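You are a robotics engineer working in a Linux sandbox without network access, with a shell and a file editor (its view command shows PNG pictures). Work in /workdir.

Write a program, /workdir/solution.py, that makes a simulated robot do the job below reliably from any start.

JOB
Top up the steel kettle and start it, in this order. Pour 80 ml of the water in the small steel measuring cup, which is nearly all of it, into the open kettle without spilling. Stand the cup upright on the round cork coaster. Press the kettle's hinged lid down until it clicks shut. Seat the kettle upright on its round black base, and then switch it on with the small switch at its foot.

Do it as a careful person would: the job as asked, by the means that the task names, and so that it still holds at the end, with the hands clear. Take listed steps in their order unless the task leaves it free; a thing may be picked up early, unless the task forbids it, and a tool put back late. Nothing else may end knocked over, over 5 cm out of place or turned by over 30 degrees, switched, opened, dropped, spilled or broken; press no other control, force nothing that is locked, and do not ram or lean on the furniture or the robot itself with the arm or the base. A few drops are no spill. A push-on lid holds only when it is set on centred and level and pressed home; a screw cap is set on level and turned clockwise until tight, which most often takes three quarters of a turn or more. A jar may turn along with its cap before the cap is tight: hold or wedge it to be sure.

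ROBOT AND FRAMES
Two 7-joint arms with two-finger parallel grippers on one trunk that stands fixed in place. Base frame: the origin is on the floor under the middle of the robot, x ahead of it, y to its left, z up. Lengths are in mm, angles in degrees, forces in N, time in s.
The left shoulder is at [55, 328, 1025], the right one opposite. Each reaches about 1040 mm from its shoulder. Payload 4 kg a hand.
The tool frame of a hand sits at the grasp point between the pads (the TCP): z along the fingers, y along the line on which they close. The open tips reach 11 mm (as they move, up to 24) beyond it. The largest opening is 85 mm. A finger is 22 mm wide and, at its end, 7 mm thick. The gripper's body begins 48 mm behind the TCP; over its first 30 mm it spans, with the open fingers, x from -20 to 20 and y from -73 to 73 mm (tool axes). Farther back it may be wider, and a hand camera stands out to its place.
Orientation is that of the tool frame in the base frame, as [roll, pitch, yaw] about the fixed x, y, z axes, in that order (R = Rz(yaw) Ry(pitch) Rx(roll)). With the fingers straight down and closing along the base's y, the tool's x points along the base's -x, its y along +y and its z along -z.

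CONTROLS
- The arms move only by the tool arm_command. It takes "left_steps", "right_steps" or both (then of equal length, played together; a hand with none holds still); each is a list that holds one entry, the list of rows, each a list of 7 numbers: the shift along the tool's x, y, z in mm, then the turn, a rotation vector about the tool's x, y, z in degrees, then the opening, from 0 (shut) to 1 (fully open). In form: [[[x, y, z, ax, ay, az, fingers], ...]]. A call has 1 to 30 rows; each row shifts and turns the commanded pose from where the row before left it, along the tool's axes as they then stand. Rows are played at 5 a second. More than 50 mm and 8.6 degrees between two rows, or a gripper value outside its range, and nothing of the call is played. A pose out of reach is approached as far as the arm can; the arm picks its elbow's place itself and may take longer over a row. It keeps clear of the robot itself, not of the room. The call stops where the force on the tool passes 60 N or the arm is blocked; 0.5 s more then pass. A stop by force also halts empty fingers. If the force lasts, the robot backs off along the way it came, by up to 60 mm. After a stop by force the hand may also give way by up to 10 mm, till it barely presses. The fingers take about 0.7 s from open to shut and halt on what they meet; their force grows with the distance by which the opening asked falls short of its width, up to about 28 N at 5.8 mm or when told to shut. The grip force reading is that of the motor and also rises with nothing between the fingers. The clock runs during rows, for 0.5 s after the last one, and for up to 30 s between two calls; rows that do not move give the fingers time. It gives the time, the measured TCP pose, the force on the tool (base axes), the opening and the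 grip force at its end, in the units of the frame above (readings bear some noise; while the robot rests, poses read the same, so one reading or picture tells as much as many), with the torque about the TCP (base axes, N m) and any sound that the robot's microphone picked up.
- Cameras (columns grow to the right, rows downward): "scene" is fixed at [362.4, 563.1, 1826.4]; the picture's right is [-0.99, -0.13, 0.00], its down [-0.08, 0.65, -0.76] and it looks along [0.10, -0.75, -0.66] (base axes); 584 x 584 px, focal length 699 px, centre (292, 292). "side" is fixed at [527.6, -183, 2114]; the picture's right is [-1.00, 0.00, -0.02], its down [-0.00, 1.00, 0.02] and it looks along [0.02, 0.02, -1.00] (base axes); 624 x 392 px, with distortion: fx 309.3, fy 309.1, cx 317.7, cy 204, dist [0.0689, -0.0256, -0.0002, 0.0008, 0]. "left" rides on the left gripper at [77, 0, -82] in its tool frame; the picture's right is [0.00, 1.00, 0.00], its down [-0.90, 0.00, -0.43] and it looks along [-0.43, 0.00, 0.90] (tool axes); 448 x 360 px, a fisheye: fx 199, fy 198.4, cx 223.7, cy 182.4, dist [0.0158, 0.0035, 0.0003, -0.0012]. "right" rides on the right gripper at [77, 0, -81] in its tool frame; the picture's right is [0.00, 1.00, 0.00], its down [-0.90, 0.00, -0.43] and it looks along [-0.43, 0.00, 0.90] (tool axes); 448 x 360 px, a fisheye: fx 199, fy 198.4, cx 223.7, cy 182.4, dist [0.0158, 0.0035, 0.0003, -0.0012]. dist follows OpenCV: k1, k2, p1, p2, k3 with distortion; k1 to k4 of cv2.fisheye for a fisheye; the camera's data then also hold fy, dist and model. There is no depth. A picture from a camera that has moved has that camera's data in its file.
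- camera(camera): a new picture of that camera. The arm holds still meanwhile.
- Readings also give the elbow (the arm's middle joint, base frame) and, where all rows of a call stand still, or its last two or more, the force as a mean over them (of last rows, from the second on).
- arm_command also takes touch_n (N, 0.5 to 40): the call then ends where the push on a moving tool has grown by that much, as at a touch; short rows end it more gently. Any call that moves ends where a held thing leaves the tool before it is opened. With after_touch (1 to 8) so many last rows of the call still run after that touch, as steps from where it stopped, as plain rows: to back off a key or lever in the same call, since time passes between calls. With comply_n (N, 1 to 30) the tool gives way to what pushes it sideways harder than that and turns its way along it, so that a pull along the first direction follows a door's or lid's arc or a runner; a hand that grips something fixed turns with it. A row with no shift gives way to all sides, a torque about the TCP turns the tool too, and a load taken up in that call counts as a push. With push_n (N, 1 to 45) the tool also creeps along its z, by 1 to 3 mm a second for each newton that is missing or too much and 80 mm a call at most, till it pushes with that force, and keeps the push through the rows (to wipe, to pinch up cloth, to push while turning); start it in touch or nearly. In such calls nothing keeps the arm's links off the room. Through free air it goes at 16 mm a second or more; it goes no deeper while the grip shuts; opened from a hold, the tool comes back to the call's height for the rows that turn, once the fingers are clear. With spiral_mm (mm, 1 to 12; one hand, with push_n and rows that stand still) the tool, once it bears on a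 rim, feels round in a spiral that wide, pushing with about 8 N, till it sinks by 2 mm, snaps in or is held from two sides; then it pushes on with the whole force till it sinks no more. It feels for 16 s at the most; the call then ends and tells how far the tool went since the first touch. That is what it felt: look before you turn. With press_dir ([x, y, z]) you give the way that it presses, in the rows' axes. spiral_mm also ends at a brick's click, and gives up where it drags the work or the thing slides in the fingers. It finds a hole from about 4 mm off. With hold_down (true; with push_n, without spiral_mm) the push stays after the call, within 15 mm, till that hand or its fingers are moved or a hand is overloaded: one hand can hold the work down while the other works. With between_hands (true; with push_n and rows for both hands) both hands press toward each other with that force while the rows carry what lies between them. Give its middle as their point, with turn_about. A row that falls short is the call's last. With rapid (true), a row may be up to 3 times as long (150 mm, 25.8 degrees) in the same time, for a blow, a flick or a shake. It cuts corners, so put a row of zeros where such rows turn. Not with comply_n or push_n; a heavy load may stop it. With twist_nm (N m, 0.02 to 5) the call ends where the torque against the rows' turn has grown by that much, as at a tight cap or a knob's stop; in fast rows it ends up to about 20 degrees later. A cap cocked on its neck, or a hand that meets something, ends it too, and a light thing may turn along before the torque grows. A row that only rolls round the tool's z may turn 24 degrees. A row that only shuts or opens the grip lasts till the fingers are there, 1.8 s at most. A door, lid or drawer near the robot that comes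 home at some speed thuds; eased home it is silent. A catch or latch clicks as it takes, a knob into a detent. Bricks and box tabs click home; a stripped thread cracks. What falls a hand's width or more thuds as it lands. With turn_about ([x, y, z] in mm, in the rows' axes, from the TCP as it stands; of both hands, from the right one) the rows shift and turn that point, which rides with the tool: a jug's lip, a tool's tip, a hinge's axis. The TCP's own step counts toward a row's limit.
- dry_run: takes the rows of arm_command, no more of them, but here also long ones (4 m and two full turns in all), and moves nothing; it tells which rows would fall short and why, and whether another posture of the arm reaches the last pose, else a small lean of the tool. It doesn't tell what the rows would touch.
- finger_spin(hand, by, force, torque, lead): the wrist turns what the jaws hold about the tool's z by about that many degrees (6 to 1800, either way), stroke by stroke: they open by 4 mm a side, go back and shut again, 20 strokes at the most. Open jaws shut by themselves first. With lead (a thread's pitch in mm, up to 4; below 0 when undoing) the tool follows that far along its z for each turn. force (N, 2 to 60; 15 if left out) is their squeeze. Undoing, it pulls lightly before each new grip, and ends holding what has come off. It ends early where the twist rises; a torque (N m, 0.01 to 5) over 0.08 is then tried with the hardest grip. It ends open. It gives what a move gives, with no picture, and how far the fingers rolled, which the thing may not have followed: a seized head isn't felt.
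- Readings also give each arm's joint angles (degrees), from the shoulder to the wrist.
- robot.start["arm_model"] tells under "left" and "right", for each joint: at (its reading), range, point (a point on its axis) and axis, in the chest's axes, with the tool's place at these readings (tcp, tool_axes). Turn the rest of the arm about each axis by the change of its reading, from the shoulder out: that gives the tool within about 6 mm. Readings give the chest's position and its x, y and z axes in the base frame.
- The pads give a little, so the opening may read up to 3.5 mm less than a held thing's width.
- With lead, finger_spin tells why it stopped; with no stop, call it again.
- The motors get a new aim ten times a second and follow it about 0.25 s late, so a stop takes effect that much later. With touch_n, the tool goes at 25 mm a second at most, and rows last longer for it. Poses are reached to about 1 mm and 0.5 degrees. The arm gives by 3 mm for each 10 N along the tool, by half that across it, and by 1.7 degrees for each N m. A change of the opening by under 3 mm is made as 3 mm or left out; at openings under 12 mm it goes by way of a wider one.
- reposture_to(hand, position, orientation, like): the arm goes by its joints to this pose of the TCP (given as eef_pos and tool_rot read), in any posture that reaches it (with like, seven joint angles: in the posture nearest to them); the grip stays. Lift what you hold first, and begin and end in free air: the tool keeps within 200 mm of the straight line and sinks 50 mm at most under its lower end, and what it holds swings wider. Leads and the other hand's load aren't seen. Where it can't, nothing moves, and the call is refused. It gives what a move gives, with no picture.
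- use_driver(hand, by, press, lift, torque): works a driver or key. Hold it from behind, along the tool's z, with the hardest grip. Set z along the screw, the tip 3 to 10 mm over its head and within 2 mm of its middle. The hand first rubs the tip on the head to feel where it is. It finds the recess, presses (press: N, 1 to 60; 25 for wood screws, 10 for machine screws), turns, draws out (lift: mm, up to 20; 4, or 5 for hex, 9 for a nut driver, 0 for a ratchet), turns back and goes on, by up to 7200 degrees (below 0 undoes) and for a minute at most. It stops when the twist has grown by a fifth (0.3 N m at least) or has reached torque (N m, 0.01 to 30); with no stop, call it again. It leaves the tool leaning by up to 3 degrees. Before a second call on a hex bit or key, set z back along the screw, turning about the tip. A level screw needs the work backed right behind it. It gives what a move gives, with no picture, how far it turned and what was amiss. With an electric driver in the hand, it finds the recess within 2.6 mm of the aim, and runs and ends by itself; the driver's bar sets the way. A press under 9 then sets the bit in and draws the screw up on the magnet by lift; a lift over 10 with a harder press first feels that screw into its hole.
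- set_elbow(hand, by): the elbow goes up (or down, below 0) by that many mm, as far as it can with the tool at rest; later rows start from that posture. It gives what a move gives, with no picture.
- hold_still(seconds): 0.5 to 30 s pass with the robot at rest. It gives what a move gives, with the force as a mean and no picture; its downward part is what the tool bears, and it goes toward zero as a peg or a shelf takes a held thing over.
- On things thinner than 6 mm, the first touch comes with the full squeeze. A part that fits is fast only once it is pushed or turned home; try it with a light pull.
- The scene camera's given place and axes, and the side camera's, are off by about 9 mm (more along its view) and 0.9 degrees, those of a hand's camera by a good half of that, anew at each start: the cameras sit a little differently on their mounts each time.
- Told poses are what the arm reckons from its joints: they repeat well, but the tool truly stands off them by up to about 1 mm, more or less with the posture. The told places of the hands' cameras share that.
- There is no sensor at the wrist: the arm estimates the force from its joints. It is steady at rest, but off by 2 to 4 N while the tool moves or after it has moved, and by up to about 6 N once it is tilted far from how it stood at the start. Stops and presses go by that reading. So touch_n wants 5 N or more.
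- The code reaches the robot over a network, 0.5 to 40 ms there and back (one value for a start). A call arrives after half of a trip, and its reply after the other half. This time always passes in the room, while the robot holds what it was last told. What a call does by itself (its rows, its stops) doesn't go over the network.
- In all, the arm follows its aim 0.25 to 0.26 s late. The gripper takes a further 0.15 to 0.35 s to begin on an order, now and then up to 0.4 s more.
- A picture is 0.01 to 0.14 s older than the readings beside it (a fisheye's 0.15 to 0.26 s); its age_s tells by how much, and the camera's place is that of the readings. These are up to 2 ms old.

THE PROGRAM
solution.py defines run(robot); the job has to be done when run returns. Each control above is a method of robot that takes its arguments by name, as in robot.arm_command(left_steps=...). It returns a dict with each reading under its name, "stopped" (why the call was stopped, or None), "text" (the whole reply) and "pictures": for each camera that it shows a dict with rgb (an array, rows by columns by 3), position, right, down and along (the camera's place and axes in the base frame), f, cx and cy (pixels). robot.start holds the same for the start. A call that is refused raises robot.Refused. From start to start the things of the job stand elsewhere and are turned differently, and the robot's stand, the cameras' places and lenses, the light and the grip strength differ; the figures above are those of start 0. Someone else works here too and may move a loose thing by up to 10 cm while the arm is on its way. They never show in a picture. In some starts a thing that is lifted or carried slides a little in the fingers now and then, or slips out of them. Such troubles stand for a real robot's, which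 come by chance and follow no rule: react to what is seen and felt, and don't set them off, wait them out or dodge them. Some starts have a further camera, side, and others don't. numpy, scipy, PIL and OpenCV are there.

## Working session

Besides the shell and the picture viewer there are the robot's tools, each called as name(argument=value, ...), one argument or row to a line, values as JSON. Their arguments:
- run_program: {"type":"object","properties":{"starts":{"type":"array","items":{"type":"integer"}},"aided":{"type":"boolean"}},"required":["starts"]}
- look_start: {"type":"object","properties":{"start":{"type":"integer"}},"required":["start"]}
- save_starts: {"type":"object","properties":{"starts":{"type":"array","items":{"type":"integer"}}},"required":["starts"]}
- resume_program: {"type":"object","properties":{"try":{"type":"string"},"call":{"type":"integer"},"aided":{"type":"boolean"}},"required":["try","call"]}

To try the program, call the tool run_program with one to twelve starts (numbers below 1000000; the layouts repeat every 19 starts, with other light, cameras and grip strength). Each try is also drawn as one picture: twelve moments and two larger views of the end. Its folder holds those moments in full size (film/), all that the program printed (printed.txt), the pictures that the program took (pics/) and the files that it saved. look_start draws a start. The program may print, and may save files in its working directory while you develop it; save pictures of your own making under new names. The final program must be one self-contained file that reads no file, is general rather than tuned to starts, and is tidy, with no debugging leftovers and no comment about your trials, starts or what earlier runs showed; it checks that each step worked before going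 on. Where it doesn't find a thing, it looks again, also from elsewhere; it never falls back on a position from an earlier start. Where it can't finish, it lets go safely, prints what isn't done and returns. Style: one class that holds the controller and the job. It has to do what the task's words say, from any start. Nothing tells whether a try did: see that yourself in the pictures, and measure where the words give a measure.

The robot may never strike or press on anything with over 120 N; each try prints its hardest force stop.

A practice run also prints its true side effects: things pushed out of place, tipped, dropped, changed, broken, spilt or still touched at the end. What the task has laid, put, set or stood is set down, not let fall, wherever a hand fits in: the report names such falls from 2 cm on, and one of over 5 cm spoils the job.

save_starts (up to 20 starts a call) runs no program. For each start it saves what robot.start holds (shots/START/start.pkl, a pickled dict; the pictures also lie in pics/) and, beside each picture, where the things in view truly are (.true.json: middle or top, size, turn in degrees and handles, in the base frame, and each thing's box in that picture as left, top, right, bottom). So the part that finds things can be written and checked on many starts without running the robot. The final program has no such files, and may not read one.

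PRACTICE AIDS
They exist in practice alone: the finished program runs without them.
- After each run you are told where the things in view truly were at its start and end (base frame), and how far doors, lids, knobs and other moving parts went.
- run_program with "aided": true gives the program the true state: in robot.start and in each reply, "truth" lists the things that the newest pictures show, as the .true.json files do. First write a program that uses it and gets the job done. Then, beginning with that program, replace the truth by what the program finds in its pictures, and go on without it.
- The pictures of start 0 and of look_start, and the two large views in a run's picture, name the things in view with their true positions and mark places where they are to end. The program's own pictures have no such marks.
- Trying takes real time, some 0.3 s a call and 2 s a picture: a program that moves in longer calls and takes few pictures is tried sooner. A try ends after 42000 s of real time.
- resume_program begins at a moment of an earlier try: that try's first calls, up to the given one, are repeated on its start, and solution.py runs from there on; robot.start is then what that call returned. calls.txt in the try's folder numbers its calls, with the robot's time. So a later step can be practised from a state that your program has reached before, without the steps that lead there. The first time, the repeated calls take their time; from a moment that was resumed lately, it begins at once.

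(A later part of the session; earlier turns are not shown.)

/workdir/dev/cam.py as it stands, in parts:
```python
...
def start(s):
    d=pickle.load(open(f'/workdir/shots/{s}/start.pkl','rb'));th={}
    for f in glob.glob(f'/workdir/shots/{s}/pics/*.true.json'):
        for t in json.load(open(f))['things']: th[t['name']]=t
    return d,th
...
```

View /workdir/dev/a.png

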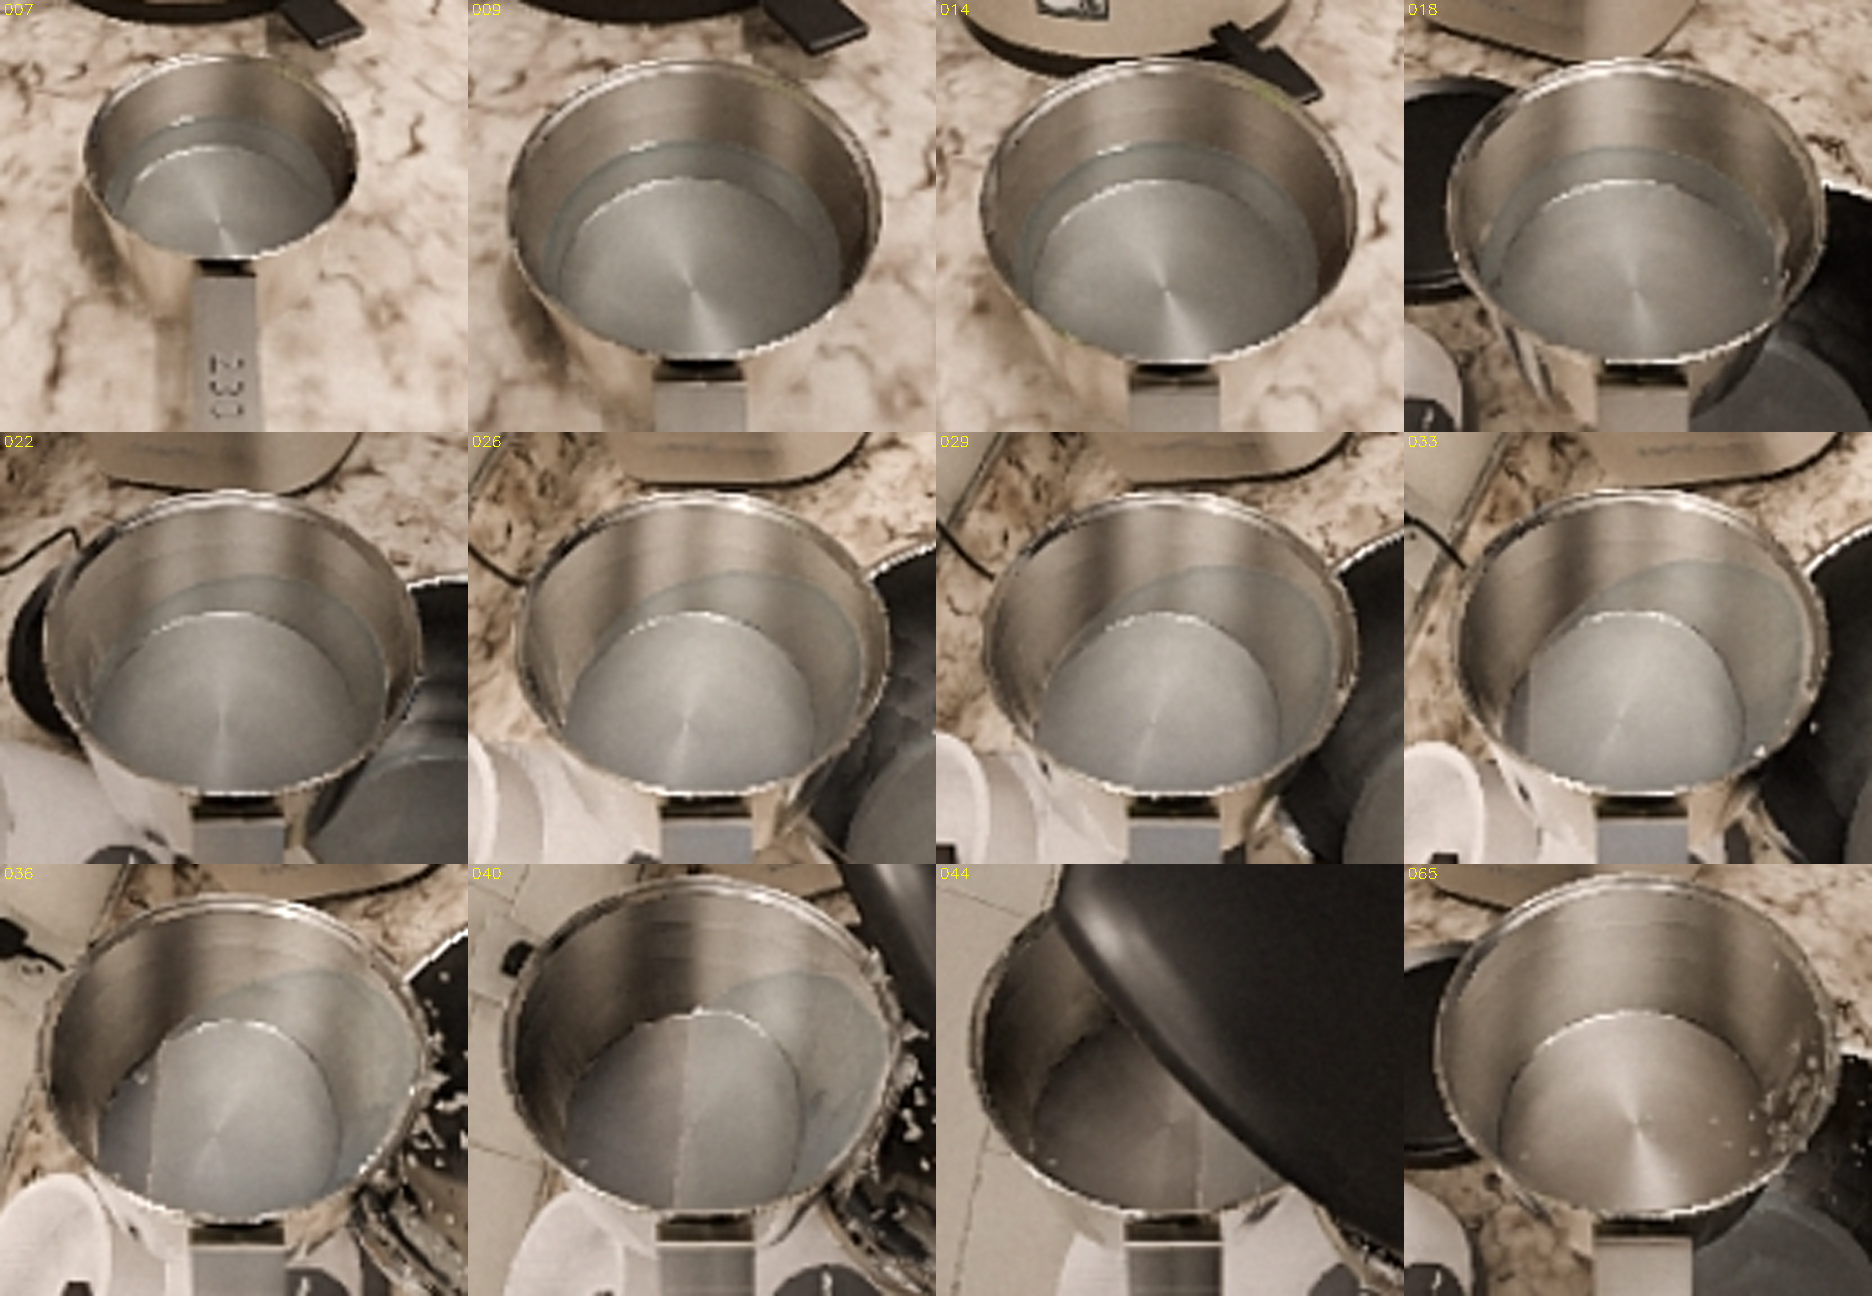

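```bash
cd /workdir && ls && ls dev runs && cat dev/lib0.py && cat dev/cam.py && cat dev/kin.py
```

```text
dev
pics
runs
shots
solution.py
start0
dev:
a.jpg
a.png
cam.py
e1.py
e2.py
e3.py
e4.py
e5.py
e6.py
fitnull.py
kin.py
lib0.py
m0.jpg
m12.jpg
m18.jpg
m6.jpg
mont.py
summ.py

runs:
002_start2
003_start2
004_start2
005_start2
006_start2
007_start2
import pickle
import numpy as np
import cv2
from scipy.spatial.transform import Rotation as Rot

UP = np.array([0, 0, 1.0])
def unit(v):
    v = np.asarray(v, float); return v / np.linalg.norm(v)
def heading(deg):
    a = np.radians(deg); return np.array([np.cos(a), np.sin(a), 0.0])
def turn(axis, deg):
    return Rot.from_rotvec(unit(axis) * np.radians(deg)).as_matrix()
def tool_axes(az, lean, flip=False):
    """fingers point down, leaning so that the wrist lies toward azimuth az; camera on the az side (below) unless flip"""
    h = heading(az); a = np.radians(lean)
    z = -UP * np.cos(a) - h * np.sin(a)
    x = h * np.cos(a) - UP * np.sin(a)
    if flip: x = -x
    return np.column_stack([x, np.cross(z, x), z])

class Dev:
    def __init__(s, robot):
        s.r = robot; s.last = robot.start
        s.grip = {h: min(1.0, robot.start[h + '_grip_width'] / 85) for h in ('left', 'right')}
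        s.truth = {}; s.n = 0; s.note(robot.start); s.shots = []
    def note(s, rep):
        s.last = rep
        tr = rep.get('truth')
        if tr:
            if isinstance(tr, dict): tr = tr.get('things', [])
            for t in tr: s.truth[t['name']] = t
        return rep
    def pose(s, h):
        return np.array(s.last[h + '_eef_pos'], float), Rot.from_euler('xyz', s.last[h + '_tool_rot'], degrees=True).as_matrix()
    def show(s, h, tag=''):
        l = s.last
        print(tag, 't', l['time_s'], 'pos', l[h+'_eef_pos'], 'rot', l[h+'_tool_rot'], 'F', l[h+'_wrist_force'], 'T', l[h+'_ft_torque'], 'w', l[h+'_grip_width'], l[h+'_finger_force'], 'q', l[h+'_joint angles'], 'stop', l['stopped'], [x for x in l['text'].split('\n') if 'sound' in x or 'hear' in x])
    def rows(s, h, way, step=40, ang=7):
        p, R = s.pose(h); out = []
        for p1, R1 in way:
            p1 = np.asarray(p1, float)
            rv = Rot.from_matrix(R.T @ R1).as_rotvec()
            n = max(1, int(np.ceil(max(np.linalg.norm(p1 - p) / step, np.degrees(np.linalg.norm(rv)) / ang))))
            d = (p1 - p) / n
            for i in range(n):
                out.append([*map(float, R.T @ d), *map(float, np.degrees(rv / n)), float(s.grip[h])])
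                R = R @ Rot.from_rotvec(rv / n).as_matrix()
            p = p1
        return out
    def play(s, h, rows, **kw):
        for i in range(0, len(rows), 30):
            s.note(s.r.arm_command(**{h + '_steps': [rows[i:i + 30]]}, **kw))
            if s.last['stopped']: print('STOP', s.last['stopped']); break
        return s.last
    def go(s, h, p, R=None, step=40, ang=7, **kw):
        if R is None: R = s.pose(h)[1]
        return s.play(h, s.rows(h, [(p, R)], step, ang), **kw)
    def fingers(s, h, w, n=1):
        s.grip[h] = w / 85
        return s.play(h, [[0, 0, 0, 0, 0, 0, w / 85]] * n)
    def repost(s, h, p, R, like=None):
        kw = {} if like is None else {'like': [float(x) for x in like]}
        return s.note(s.r.reposture_to(hand=h, position=[float(x) for x in p], orientation=[float(x) for x in Rot.from_matrix(R).as_euler('xyz', degrees=True)], **kw))
    def snap(s, cam, tag=''):
        rep = s.r.camera(camera=cam)
        tr = rep.get('truth')
        keep = s.last
        s.note(rep)
        if 'left_eef_pos' not in rep: s.last = keep
        pic = rep['pictures'][cam]
        s.shots.append(dict(tag=tag, cam=cam, pic=pic, truth=dict(s.truth), read={k: v for k, v in s.last.items() if k not in ('pictures', 'truth')}))
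        return pic
    def dump(s):
        pickle.dump(s.shots, open('shots.pkl', 'wb'))
import numpy as np, cv2, pickle, json, glob
def project(pic,P):
    P=np.asarray(P,float)-np.asarray(pic['position'])
    x=P@np.asarray(pic['right']);y=P@np.asarray(pic['down']);z=P@np.asarray(pic['along'])
    fx=pic['f'];fy=pic.get('fy',fx);k=pic.get('dist')
    if pic.get('model')=='fisheye':
        r=np.hypot(x,y)+1e-9;t=np.arctan2(r,z);t2=t*t
        s=t*(1+t2*(k[0]+t2*(k[1]+t2*(k[2]+t2*k[3]))))/r
        a,b=x*s,y*s
    else:
        a,b=x/z,y/z
        if k is not None:
            r2=a*a+b*b;g=1+r2*(k[0]+r2*(k[1]+r2*k[4]))
            a,b=a*g+2*k[2]*a*b+k[3]*(r2+2*a*a),b*g+k[2]*(r2+2*b*b)+2*k[3]*a*b
    return np.stack([pic['cx']+fx*a,pic['cy']+fy*b],-1)
def ray(pic,uv):
    uv=np.asarray(uv,float).reshape(-1,1,2)
    K=np.array([[pic['f'],0,pic['cx']],[0,pic.get('fy',pic['f']),pic['cy']],[0,0,1]])
    if pic.get('model')=='fisheye': n=cv2.fisheye.undistortPoints(uv,K,np.asarray(pic['dist'],float))
    else: n=cv2.undistortPoints(uv,K,np.asarray(pic.get('dist',np.zeros(5)),float))
    n=n.reshape(-1,2)
    d=n[:,:1]*pic['right']+n[:,1:]*pic['down']+pic['along']
    return d/np.linalg.norm(d,axis=1,keepdims=True)
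def onplane(pic,uv,z,ax=2):
    d=ray(pic,uv);p=np.asarray(pic['position']);return p+d*((z-p[ax])/d[:,ax])[:,None]
def start(s):
    d=pickle.load(open(f'/workdir/shots/{s}/start.pkl','rb'));th={}
    for f in glob.glob(f'/workdir/shots/{s}/pics/*.true.json'):
        for t in json.load(open(f))['things']: th[t['name']]=t
    return d,th
def ortho(pic,z,x0,x1,y0,y1,res=1.0):
    xs=np.arange(x1,x0,-res);ys=np.arange(y1,y0,-res)
    X,Y=np.meshgrid(xs,ys,indexing='ij')
    uv=project(pic,np.stack([X,Y,np.full_like(X,z)],-1)).astype(np.float32)
    return cv2.remap(pic['rgb'],uv[...,0],uv[...,1],cv2.INTER_CUBIC)
import numpy as np
from scipy.spatial.transform import Rotation as Rot
class Chain:
    def __init__(s,m,chest=(0,0,1025)):
        s.at=np.array(m['at']);s.pt=np.array(m['point'])+chest;s.ax=np.array(m['axis']);s.ax/=np.linalg.norm(s.ax,axis=1)[:,None]
        s.tcp=np.array(m['tcp'])+chest;s.R=np.array(m['tool_axes']).T;s.lim=np.array(m['range'])
    def fk(s,q):
        Rs=Rot.from_rotvec(s.ax*np.radians(q-s.at)[:,None]).as_matrix()
        R=np.eye(3);t=np.zeros(3);P=[];A=[]
        for i in range(7):
            P.append(R@s.pt[i]+t);A.append(R@s.ax[i])
            t=t+R@(s.pt[i]-Rs[i]@s.pt[i]);R=R@Rs[i]
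        return R@s.tcp+t,R@s.R,np.array(P),np.array(A)
    def ik(s,q,p,R,W=np.ones(7),it=6):
        for _ in range(it):
            p0,R0,P,A=s.fk(q)
            e=np.r_[(p-p0)/1000,Rot.from_matrix(R@R0.T).as_rotvec()]
            J=np.vstack([np.cross(A,(p0-P)/1000).T,A.T])*W
            q=q+W*np.degrees(J.T@np.linalg.solve(J@J.T+1e-5*np.eye(6),e))
        return q
```

```bash
cd /workdir && cat dev/e6.py && cat dev/mont.py && cat shots/0/pics/*scene*.true.json | head -80 && ls shots/0/pics && cat runs/007_start2/printed.txt | tail -40
```

```text
def tr(d,names=('measuring cup','kettle')):
    for n in names:
        t=d.truth.get(n)
        if t: print('    T',n,{k:t[k] for k in t if k not in ('name','size','handles','box')})
def run(robot):
    d = Dev(robot)
    try:
        h='left'
        p,R=d.pose(h); d.go(h,p+[0,0,100])
        k=d.truth['kettle']; H=k['yaw']; K=np.array(k['centre'])-31.5*heading(H); K[2]=1110
        t=d.truth['measuring cup']; yaw=t['yaw']; u=heading(yaw); c=np.array(t['centre'])-43.5*u; c[2]=966
        lean=50
        R=tool_axes(yaw,lean,True); g=c+u*75-UP*2-R[:,2]*8
        d.repost(h,g-R[:,2]*60+UP*130,R,[40,10,0,110,0,50,0]); d.show(h); d.snap(h)
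        d.go(h,g-R[:,2]*60,R); d.fingers(h,45); d.snap(h); d.go(h,g,R,step=20); d.show(h); d.snap(h)
        d.fingers(h,0); d.show(h); d.snap(h); tr(d)
        d.go(h,g+UP*30,R,step=6); d.show(h); d.snap(h); tr(d)
        off=R.T@(g-c); Rc=np.column_stack([u,np.cross(UP,u),UP]); Rrel=Rc.T@R; off=Rc.T@(g-c)
        def pose(lip,az,beta,tilt):
            # az: handle azimuth, lip at az+beta
            w=heading(az+beta); C=turn(np.cross(UP,w),tilt)@turn(UP,az)
            rim=lip-C@heading(beta)*39
            return rim+C@off, C@Rrel
        az=H-90+20; beta=90
        w=heading(az+beta)
        lip=K-w*15-heading(H)*5
        d.go(h,g+UP*240,R,step=15); d.show(h)
        d.go(h,*pose(lip+UP*70,az,beta,0),step=15,ang=4); d.show(h); d.snap(h); d.snap('scene'); tr(d)
        for tilt in (15,25,30,35,40,50,60,70,80,90,100):
            z=max(20,70-tilt*1.0)
            d.go(h,*pose(lip+UP*z,az,beta,tilt),step=10,ang=1.5); d.note(robot.hold_still(seconds=1)); d.show(h,tilt); d.snap(h); tr(d,['measuring cup'])
            if tilt in (50,100): d.snap('scene')
        print(d.last['text'])
        for tilt in (70,40,0):
            d.go(h,*pose(lip+UP*max(20,70-tilt),az,beta,tilt),step=10,ang=5)
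        d.snap(h); tr(d)
    finally:
        d.dump()
import sys,cv2,numpy as np
out=sys.argv[1]; cols=int(sys.argv[2]); sc=float(sys.argv[3])
ims=[cv2.imread(f) for f in sys.argv[4:]]
ims=[cv2.resize(i,None,fx=sc,fy=sc,interpolation=cv2.INTER_CUBIC) for i in ims]
H=max(i.shape[0] for i in ims);W=max(i.shape[1] for i in ims)
t=[]
for i,f in zip(ims,sys.argv[4:]):
    a=np.zeros((H,W,3),np.uint8);a[:i.shape[0],:i.shape[1]]=i
    cv2.putText(a,'/'.join(f.split('/')[-3::2]),(3,14),0,0.45,(0,255,255),1);t.append(a)
while len(t)%cols:t.append(np.zeros((H,W,3),np.uint8))
cv2.imwrite(out,np.vstack([np.hstack(t[k:k+cols]) for k in range(0,len(t),cols)]),[1,92])
{"time_s": 0.0, "things": [{"name": "measuring cup", "centre": [484.0, -205.0, 940.0], "size": [165.0, 78.0, 52.0], "yaw": -1.0, "tilt": 0, "foot_top_z": [914.0, 966.0], "handles": [[533.0, -206.0, 964.0]], "box": [229, 367, 329, 422]}, {"name": "kettle", "centre": [515.0, -399.0, 1012.0], "size": [219.0, 156.0, 196.0], "yaw": -133.0, "tilt": 0, "foot_top_z": [914.0, 1110.0], "handles": [[451.0, -467.0, 1027.0]], "box": [222, 226, 324, 359]}, {"name": "cork coaster", "centre": [504.0, -3.0, 916.0], "size": [96.0, 96.0, 5.0], "yaw": 170.0, "tilt": 0, "foot_top_z": [914.0, 919.0], "box": [212, 477, 251, 536]}, {"name": "kettle lid", "centre": [500.0, -415.0, 1170.0], "handles": [[485.0, -430.0, 1190.0]], "moves": "turns", "axis": [0.73, -0.68, 0.0], "pivot": [494.0, -421.0, 1113.0], "now": 81.9, "shut_open": [0.0, 82.0], "box": [265, 173, 311, 237]}, {"name": "kettle base", "top": [841.0, -416.0, 931.0], "size": [20.0, 20.0], "yaw": 180.0}, {"name": "kettle switch", "centre": [428.0, -351.0, 936.0], "handles": [[423.0, -349.0, 940.0]], "moves": "turns", "axis": [-0.23, -0.97, 0.0], "pivot": [466.0, -359.0, 936.0], "now": -0.0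, "shut_open": [0.0, 14.0], "box": [304, 330, 332, 344]}, {"name": "knotted salt sachet", "centre": [525.0, 435.0, 955.0], "size": [65.0, 55.0, 82.0], "yaw": 180.0, "tilt": 0, "foot_top_z": [914.0, 996.0]}, {"name": "blender base dial", "centre": [717.0, -232.0, 984.0], "handles": [[709.0, -234.0, 986.0]], "moves": "turns", "axis": [0.95, 0.17, -0.28], "pivot": [726.0, -231.0, 981.0], "now": 0.0, "shut_open": [0.0, 140.0], "box": [135, 339, 157, 360]}, {"name": "crumpled freezer bag", "centre": [620.0, 590.0, 931.0], "size": [120.0, 150.0, 25.0], "yaw": 180.0, "tilt": 0, "foot_top_z": [919.0, 944.0]}, {"name": "broccoli floret", "centre": [732.0, 137.0, 1052.0], "size": [57.0, 52.0, 55.0], "yaw": -104.0, "tilt": 61, "foot_top_z": [1006.0, 1099.0], "box": [12, 494, 61, 538]}, {"name": "coffee maker brew button", "centre": [460.0, -750.0, 1186.0], "handles": [[459.0, -746.0, 1186.0]], "moves": "slides", "axis": [0.37, -0.93, 0.0], "now": -0.0, "shut_open": [0.0, 3.0], "box": [328, 104, 335, 112]}, {"name": "broccoli floret", "centre": [752.0, 158.0, 1008.0], "size": [57.0, 52.0, 55.0], "yaw": -107.0, "tilt": 34, "foot_top_z": [968.0, 1048.0], "box": [0, 531, 46, 565]}, {"name": "small cutting board", "centre": [610.0, 635.0, 916.0], "size": [200.0, 280.0, 5.0], "yaw": -180.0, "tilt": 0, "foot_top_z": [914.0, 919.0]}, {"name": "broccoli floret", "centre": [733.0, 101.0, 1013.0], "size": [57.0, 52.0, 55.0], "yaw": -31.0, "tilt": 73, "foot_top_z": [973.0, 1053.0], "box": [46, 497, 73, 537]}]}000_left.json
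000_left.png
000_left.true.json
000_right.json
000_right.png
000_right.true.json
000_scene.json
000_scene.png
000_scene.true.json
000_side.json
000_side.png
000_side.true.json
    T measuring cup {'centre': [585.0, -190.0, 1147.0], 'yaw': 114.0, 'tilt': 30, 'foot_top_z': [1104.0, 1189.0]}
35 t 35.8 pos [555.3, -162.1, 1170.8] rot [-132.4, -39.5, -100.4] F [-0.6, 0.5, 2.5] T [-0.41, 0.14, -0.41] w 18.4 44.7 q [42.5, 18.9, -6.5, 88.0, 29.3, 16.6, 11.1] stop None []
    T measuring cup {'centre': [585.0, -190.0, 1148.0], 'yaw': 114.0, 'tilt': 35, 'foot_top_z': [1103.0, 1192.0]}
40 t 38.6 pos [554.1, -162.3, 1167.0] rot [-127.1, -35.4, -103.5] F [0.6, 1.4, 2.8] T [-0.14, 0.3, -0.18] w 18.4 45.0 q [53.3, 18.7, 5.2, 90.6, 39.6, 14.1, 2.5] stop None []
    T measuring cup {'centre': [584.0, -191.0, 1147.0], 'yaw': 111.0, 'tilt': 40, 'foot_top_z': [1098.0, 1196.0]}
50 t 42.1 pos [548.6, -165.0, 1162.1] rot [-118.4, -29.6, -108.5] F [0.7, 1.8, 2.5] T [-0.32, 0.06, -0.28] w 18.4 44.5 q [80.2, 21.4, 37.7, 96.5, 59.4, 5.2, -18.5] stop None []
    T measuring cup {'centre': [580.0, -194.0, 1147.0], 'yaw': 109.0, 'tilt': 49, 'foot_top_z': [1094.0, 1200.0]}
60 t 45.5 pos [543.9, -167.4, 1164.6] rot [-110.9, -22.3, -111.8] F [0.2, 1.7, -0.4] T [-0.28, 0.2, -0.24] w 18.4 44.2 q [102.1, 33.2, 70.7, 100.4, 58.1, -7.0, -22.6] stop None []
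    T measuring cup {'centre': [577.0, -196.0, 1153.0], 'yaw': 108.0, 'tilt': 59, 'foot_top_z': [1101.0, 1204.0]}
70 t 51.6 pos [537.1, -170.0, 1167.5] rot [-103.2, -15.3, -114.3] F [-0.3, 2.1, -1.8] T [-0.39, -0.07, -0.24] w 18.4 44.2 q [105.0, 36.3, 71.1, 104.3, -5.4, -11.6, 44.2] stop None []
    T measuring cup {'centre': [572.0, -198.0, 1160.0], 'yaw': 107.0, 'tilt': 69, 'foot_top_z': [1110.0, 1209.0]}
80 t 56.4 pos [531.8, -172.7, 1169.4] rot [-96.4, -7.5, -115.3] F [1.1, 1.2, -1.1] T [-0.33, -0.1, -0.37] w 18.4 44.7 q [104.1, 37.1, 65.3, 107.0, -31.2, -22.2, 75.9] stop None []
    T measuring cup {'centre': [568.0, -200.0, 1166.0], 'yaw': 107.0, 'tilt': 79, 'foot_top_z': [1121.0, 1210.0]}
90 t 59.8 pos [525.0, -175.5, 1168.9] rot [-89.8, -0.2, -116.0] F [1.3, 2.5, 0.7] T [-0.21, 0.18, -0.48] w 18.4 45.0 q [101.0, 38.0, 57.4, 109.9, -37.0, -35.7, 87.7] stop None []
    T measuring cup {'centre': [562.0, -202.0, 1169.0], 'yaw': 107.0, 'tilt': 89, 'foot_top_z': [1129.0, 1209.0]}
100 t 63.2 pos [518.8, -178.3, 1167.7] rot [-83.7, 7.6, -115.8] F [0.4, 1.8, -2.5] T [-0.3, -0.23, -0.34] w 18.4 44.4 q [97.7, 40.0, 51.4, 111.9, -37.4, -47.4, 94.3] stop None []
    T measuring cup {'centre': [555.0, -205.0, 1172.0], 'yaw': 107.0, 'tilt': 99, 'foot_top_z': [1127.0, 1216.0]}
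time_s: 63.2
left_eef_pos: [518.8, -178.3, 1167.7]
left_tool_rot: [-83.7, 7.6, -115.8]
left_wrist_force: [0.4, 1.8, -2.5]
left_mean force: [0.47, 1.88, -2.56]
left_ft_torque: [-0.3, -0.23, -0.34]
left_grip_width: 18.4
left_finger_force: 44.4
left_joint angles: [97.7, 40.0, 51.4, 111.9, -37.4, -47.4, 94.3]
left_elbow: [30.9, 57.1, 1343.9]
right_eef_pos: [373.1, -335.0, 1129.3]
right_tool_rot: [179.9, 0.0, -180.0]
right_wrist_force: [-0.4, -1.6, -0.2]
right_mean force: [-0.42, -1.64, -0.17]
right_ft_torque: [0.32, -0.02, 0.02]
right_grip_width: 85.3
right_finger_force: 0.1
right_joint angles: [-109.3, -21.0, -77.1, 89.9, -20.7, 94.8, -148.8]
right_elbow: [101.9, -177.9, 1414.9]
chest position: [-0.1, -0.1, 1024.8]
chest axes: [[1.0, 0.0, 0.0], [0.0, 1.0, 0.0], [0.0, 0.0, 1.0]]
    T measuring cup {'centre': [578.0, -196.0, 1160.0], 'yaw': 114.0, 'tilt': 7, 'foot_top_z': [1123.0, 1196.0]}
    T kettle {'centre': [511.0, -257.0, 1012.0], 'yaw': -177.0, 'tilt': 0, 'foot_top_z': [914.0, 1110.0]}
```

View /workdir/start0/pics/000_scene.png

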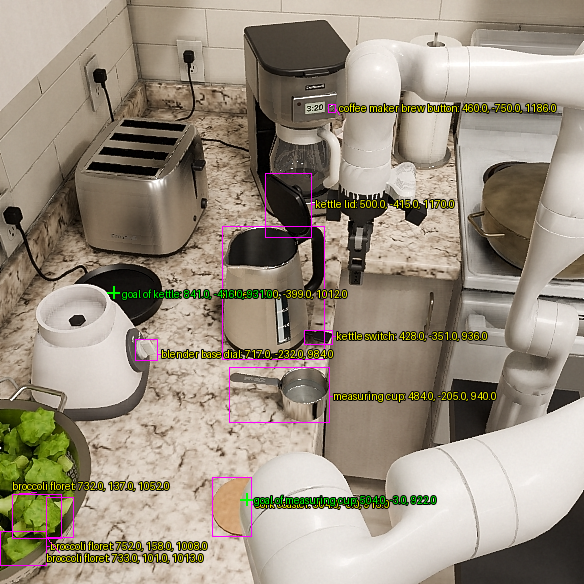

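```bash
cd /workdir && cat > dev/tab.py <<'E'
import sys; sys.path.insert(0,'dev')
from cam import *
def hd(a): a=np.radians(a); return np.array([np.cos(a),np.sin(a)])
for s in range(19):
    d,t=start(s)
    k=t.get('kettle');c=t.get('measuring cup');co=t.get('cork coaster');b=t.get('kettle base');bl=t.get('blender base dial')
    K=np.array(k['centre'][:2])-31.5*hd(k['yaw']) if k else None
    C=np.array(c['centre'][:2])-43.5*hd(c['yaw']) if c else None
    print(s,'K',K.round() if k else None,round(k['yaw']%360) if k else None,'C',C.round() if c else None,round(c['yaw']%360) if c else None,'co',co['centre'][:2] if co else None,'B',b['top'][:2] if b else None,'dial',bl['centre'][:2] if bl else None,'L',np.round(d['left_eef_pos'][:2]),'R',np.round(d['right_eef_pos'][:2]), 'scene',np.round(d['pictures']['scene']['position']))
E
python dev/tab.py
```

```text
0 K [ 536. -376.] 227 C [ 441. -204.] 359 co [504.0, -3.0] B [841.0, -416.0] dial [717.0, -232.0] L [374. 335.] R [ 374. -336.] scene [ 362.  563. 1826.]
1 K [ 570. -350.] 180 C [ 486. -206.] 106 co [473.0, 237.0] B [841.0, -366.0] dial [717.0, -182.0] L [373. 335.] R [ 374. -336.] scene [ 500.  676. 1766.]
2 K [ 542. -255.] 184 C [516. -66.] 94 co [454.0, 152.0] B [791.0, -366.0] dial [667.0, -182.0] L [374. 336.] R [ 373. -335.] scene [ 494.  566. 1916.]
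3 K [ 481. -315.] 192 C [ 381. -133.] 48 co [406.0, 248.0] B [741.0, -366.0] dial [617.0, -182.0] L [373. 335.] R [ 374. -335.] scene [ -24. 1337. 2040.]
4 K [ 542. -309.] 174 C [396. -56.] 278 co [433.0, 63.0] B [791.0, -366.0] dial [667.0, -182.0] L [373. 335.] R [ 374. -335.] scene [ 401.  538. 1934.]Traceback (most recent call last):
  File "/workdir/dev/tab.py", line 9, in <module>
    print(s,'K',K.round() if k else None,round(k['yaw']%360) if k else None,'C',C.round() if c else None,round(c['yaw']%360) if c else None,'co',co['centre'][:2] if co else None,'B',b['top'][:2] if b else None,'dial',bl['centre'][:2] if bl else None,'L',np.round(d['left_eef_pos'][:2]),'R',np.round(d['right_eef_pos'][:2]), 'scene',np.round(d['pictures']['scene']['position']))
                                                                                                                                                                                      ~^^^^^^^
KeyError: 'top'
```

```bash
cd /workdir && sed -i "s/b\['top'\]\[:2\] if b else None/(b.get('top') or b.get('centre'))[:2] if b else None/" dev/tab.py && python dev/tab.py; python - <<'E'
import sys; sys.path.insert(0,'dev')
from cam import *
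d,t=start(5); print(t['kettle base']); print(t.keys())
E
```

```text
0 K [ 536. -376.] 227 C [ 441. -204.] 359 co [504.0, -3.0] B [841.0, -416.0] dial [717.0, -232.0] L [374. 335.] R [ 374. -336.] scene [ 362.  563. 1826.]
1 K [ 570. -350.] 180 C [ 486. -206.] 106 co [473.0, 237.0] B [841.0, -366.0] dial [717.0, -182.0] L [373. 335.] R [ 374. -336.] scene [ 500.  676. 1766.]
2 K [ 542. -255.] 184 C [516. -66.] 94 co [454.0, 152.0] B [791.0, -366.0] dial [667.0, -182.0] L [374. 336.] R [ 373. -335.] scene [ 494.  566. 1916.]
3 K [ 481. -315.] 192 C [ 381. -133.] 48 co [406.0, 248.0] B [741.0, -366.0] dial [617.0, -182.0] L [373. 335.] R [ 374. -335.] scene [ -24. 1337. 2040.]
4 K [ 542. -309.] 174 C [396. -56.] 278 co [433.0, 63.0] B [791.0, -366.0] dial [667.0, -182.0] L [373. 335.] R [ 374. -335.] scene [ 401.  538. 1934.]
5 K [ 470. -350.] 180 C [ 361. -192.] 347 co [402.0, 5.0] B [741.0, -366.0] dial [617.0, -182.0] L [374. 336.] R [ 486. -227.] scene [ 140. -718. 2217.]
6 K [ 481. -368.] 230 C [ 506. -152.] 342 co [515.0, 109.0] B [791.0, -366.0] dial [667.0, -182.0] L [374. 336.] R [ 373. -336.] scene [ -58. -426. 1846.]
7 K [ 478. -296.] 202 C [360. -74.] 40 co [419.0, 108.0] B [778.0, -385.0] dial [617.0, -182.0] L [374. 336.] R [ 374. -335.] scene [ 282.  -55. 2120.]
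8 K [ 520. -400.] 180 C [ 591. -253.] 106 co [450.0, 44.0] B [791.0, -416.0] dial [667.0, -232.0] L [374. 336.] R [ 374. -335.] scene [  354. -1100.  1937.]
9 K [ 502. -281.] 194 C [471. -16.] 254 co [470.0, 142.0] B [791.0, -366.0] dial [667.0, -182.0] L [374. 335.] R [ 374. -336.] scene [ 488. -786. 1745.]
10 K [ 470. -350.] 180 C [ 402. -196.] 109 co [443.0, 221.0] B [741.0, -366.0] dial [617.0, -182.0] L [374. 335.] R [ 485. -226.] scene [ 357. -607. 1904.]
11 K [ 534. -385.] 172 C [ 609. -206.] 164 co [513.0, -21.0] B [841.0, -366.0] dial [717.0, -182.0] L [374. 335.] R [ 374. -336.] scene [ 339. -720. 1774.]
12 K [ 494. -323.] 178 C [555. 103.] 257 co [419.0, 174.0] B [791.0, -366.0] dial [667.0, -182.0] L [374. 335.] R [ 373. -335.] scene [ 483.  548. 1919.]
13 K [ 544. -370.] 182 C [ 519. -158.] 55 co [470.0, 235.0] B [878.0, -384.0] dial [717.0, -182.0] L [374. 336.] R [ 373. -336.] scene [ 163. -941. 2038.]
14 K [ 479. -282.] 242 C [ 502. -100.] 180 co [519.0, 25.0] B [791.0, -366.0] dial [667.0, -182.0] L [374. 335.] R [ 374. -335.] scene [ 373.  507. 1930.]
15 K [ 470. -350.] 180 C [ 378. -185.] 22 co [476.0, 13.0] B [741.0, -366.0] dial [617.0, -182.0] L [374. 335.] R [ 485. -226.] scene [  87. -701. 1710.]
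16 K [ 470. -350.] 180 C [ 372. -182.] 8 co [364.0, 65.0] B [741.0, -366.0] dial [617.0, -182.0] L [374. 336.] R [ 485. -227.] scene [ 172. -576. 1892.]
17 K [ 470. -350.] 180 C [ 446. -128.] 234 co [436.0, 261.0] B [741.0, -366.0] dial [617.0, -182.0] L [374. 335.] R [ 486. -227.] scene [ 112. -745. 2179.]
18 K [ 529. -385.] 181 C [ 526. -117.] 247 co [571.0, 116.0] B [841.0, -366.0] dial [717.0, -182.0] L [374. 335.] R [ 374. -335.] scene [ 469.  608. 1798.]
{'name': 'kettle base', 'centre': [741.0, -366.0, 925.0], 'size': [179.0, 179.0, 23.0], 'yaw': -150.0, 'tilt': 0, 'foot_top_z': [914.0, 937.0], 'box': [8, 235, 35, 272]}
dict_keys(['measuring cup', 'kettle', 'cork coaster', 'kettle lid', 'kettle base', 'kettle switch', 'blender base dial', 'knotted salt sachet', 'blender base', 'broccoli floret'])
```

```bash
cd /workdir && python dev/mont.py dev/a.jpg 3 0.8 shots/3/pics/000_scene.png shots/5/pics/000_scene.png shots/8/pics/000_scene.png && python - <<'E'
import pickle
d=pickle.load(open('/workdir/shots/0/start.pkl','rb'))
print(d['arm_model']['right'])
print({k:(v if k!='rgb' else v.shape) for k,v in d['pictures']['right'].items()})
E
ls runs/007_start2 runs/007_start2/film
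```

```text
{'at': [80.68, -7.42, 74.21, 92.9, 7.11, 89.12, 173.21], 'range': [[-175.0, 175.0], [-126.0, 126.0], [-175.0, 175.0], [2.0, 145.0], [-175.0, 175.0], [-117.0, 117.0], [-175.0, 175.0]], 'point': [[60.0, -330.0, -128.4], [65.3, -330.9, 0.0], [67.2, -358.7, 208.6], [62.1, -379.3, 418.0], [268.3, -348.6, 415.7], [373.5, -336.1, 414.1], [373.5, -335.8, 246.6]], 'axis': [[0.0, 0.0, 1.0], [-0.9868, 0.1619, 0.0], [0.0209, 0.1275, -0.9916], [-0.114, 0.9857, 0.1243], [-0.993, -0.1168, 0.0151], [-0.1168, 0.9932, 0.0006], [-0.0003, -0.0006, 1.0]], 'slides': [False, False, False, False, False, False, False], 'tcp': [373.6, -335.7, 104.6], 'tool_axes': [[-1.0, 0.0014, -0.0003], [0.0014, 1.0, 0.0006], [0.0003, 0.0006, -1.0]]}
{'position': array([ 296.5, -335.7, 1210.5]), 'right': array([0.0012, 1.    , 0.0021]), 'down': array([ 0.9031, -0.0021,  0.4294]), 'along': array([ 0.4294,  0.0014, -0.9031]), 'f': 199.0, 'cx': 223.7, 'cy': 182.4, 'fy': 198.4, 'dist': array([ 0.0158,  0.0035,  0.0003, -0.0012]), 'model': 'fisheye', 'age_s': 0.192, 'rgb': (360, 448, 3)}
runs/007_start2:
calls.txt
film
film.png
pics
printed.txt
shots.pkl
solution.py

runs/007_start2/film:
00_0s.png
01_8s.png
02_22s.png
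03_22s.png
04_29s.png
05_34s.png
06_42s.png
07_50s.png
08_56s.png
09_62s.png
10_69s.png
11_69s.png
```

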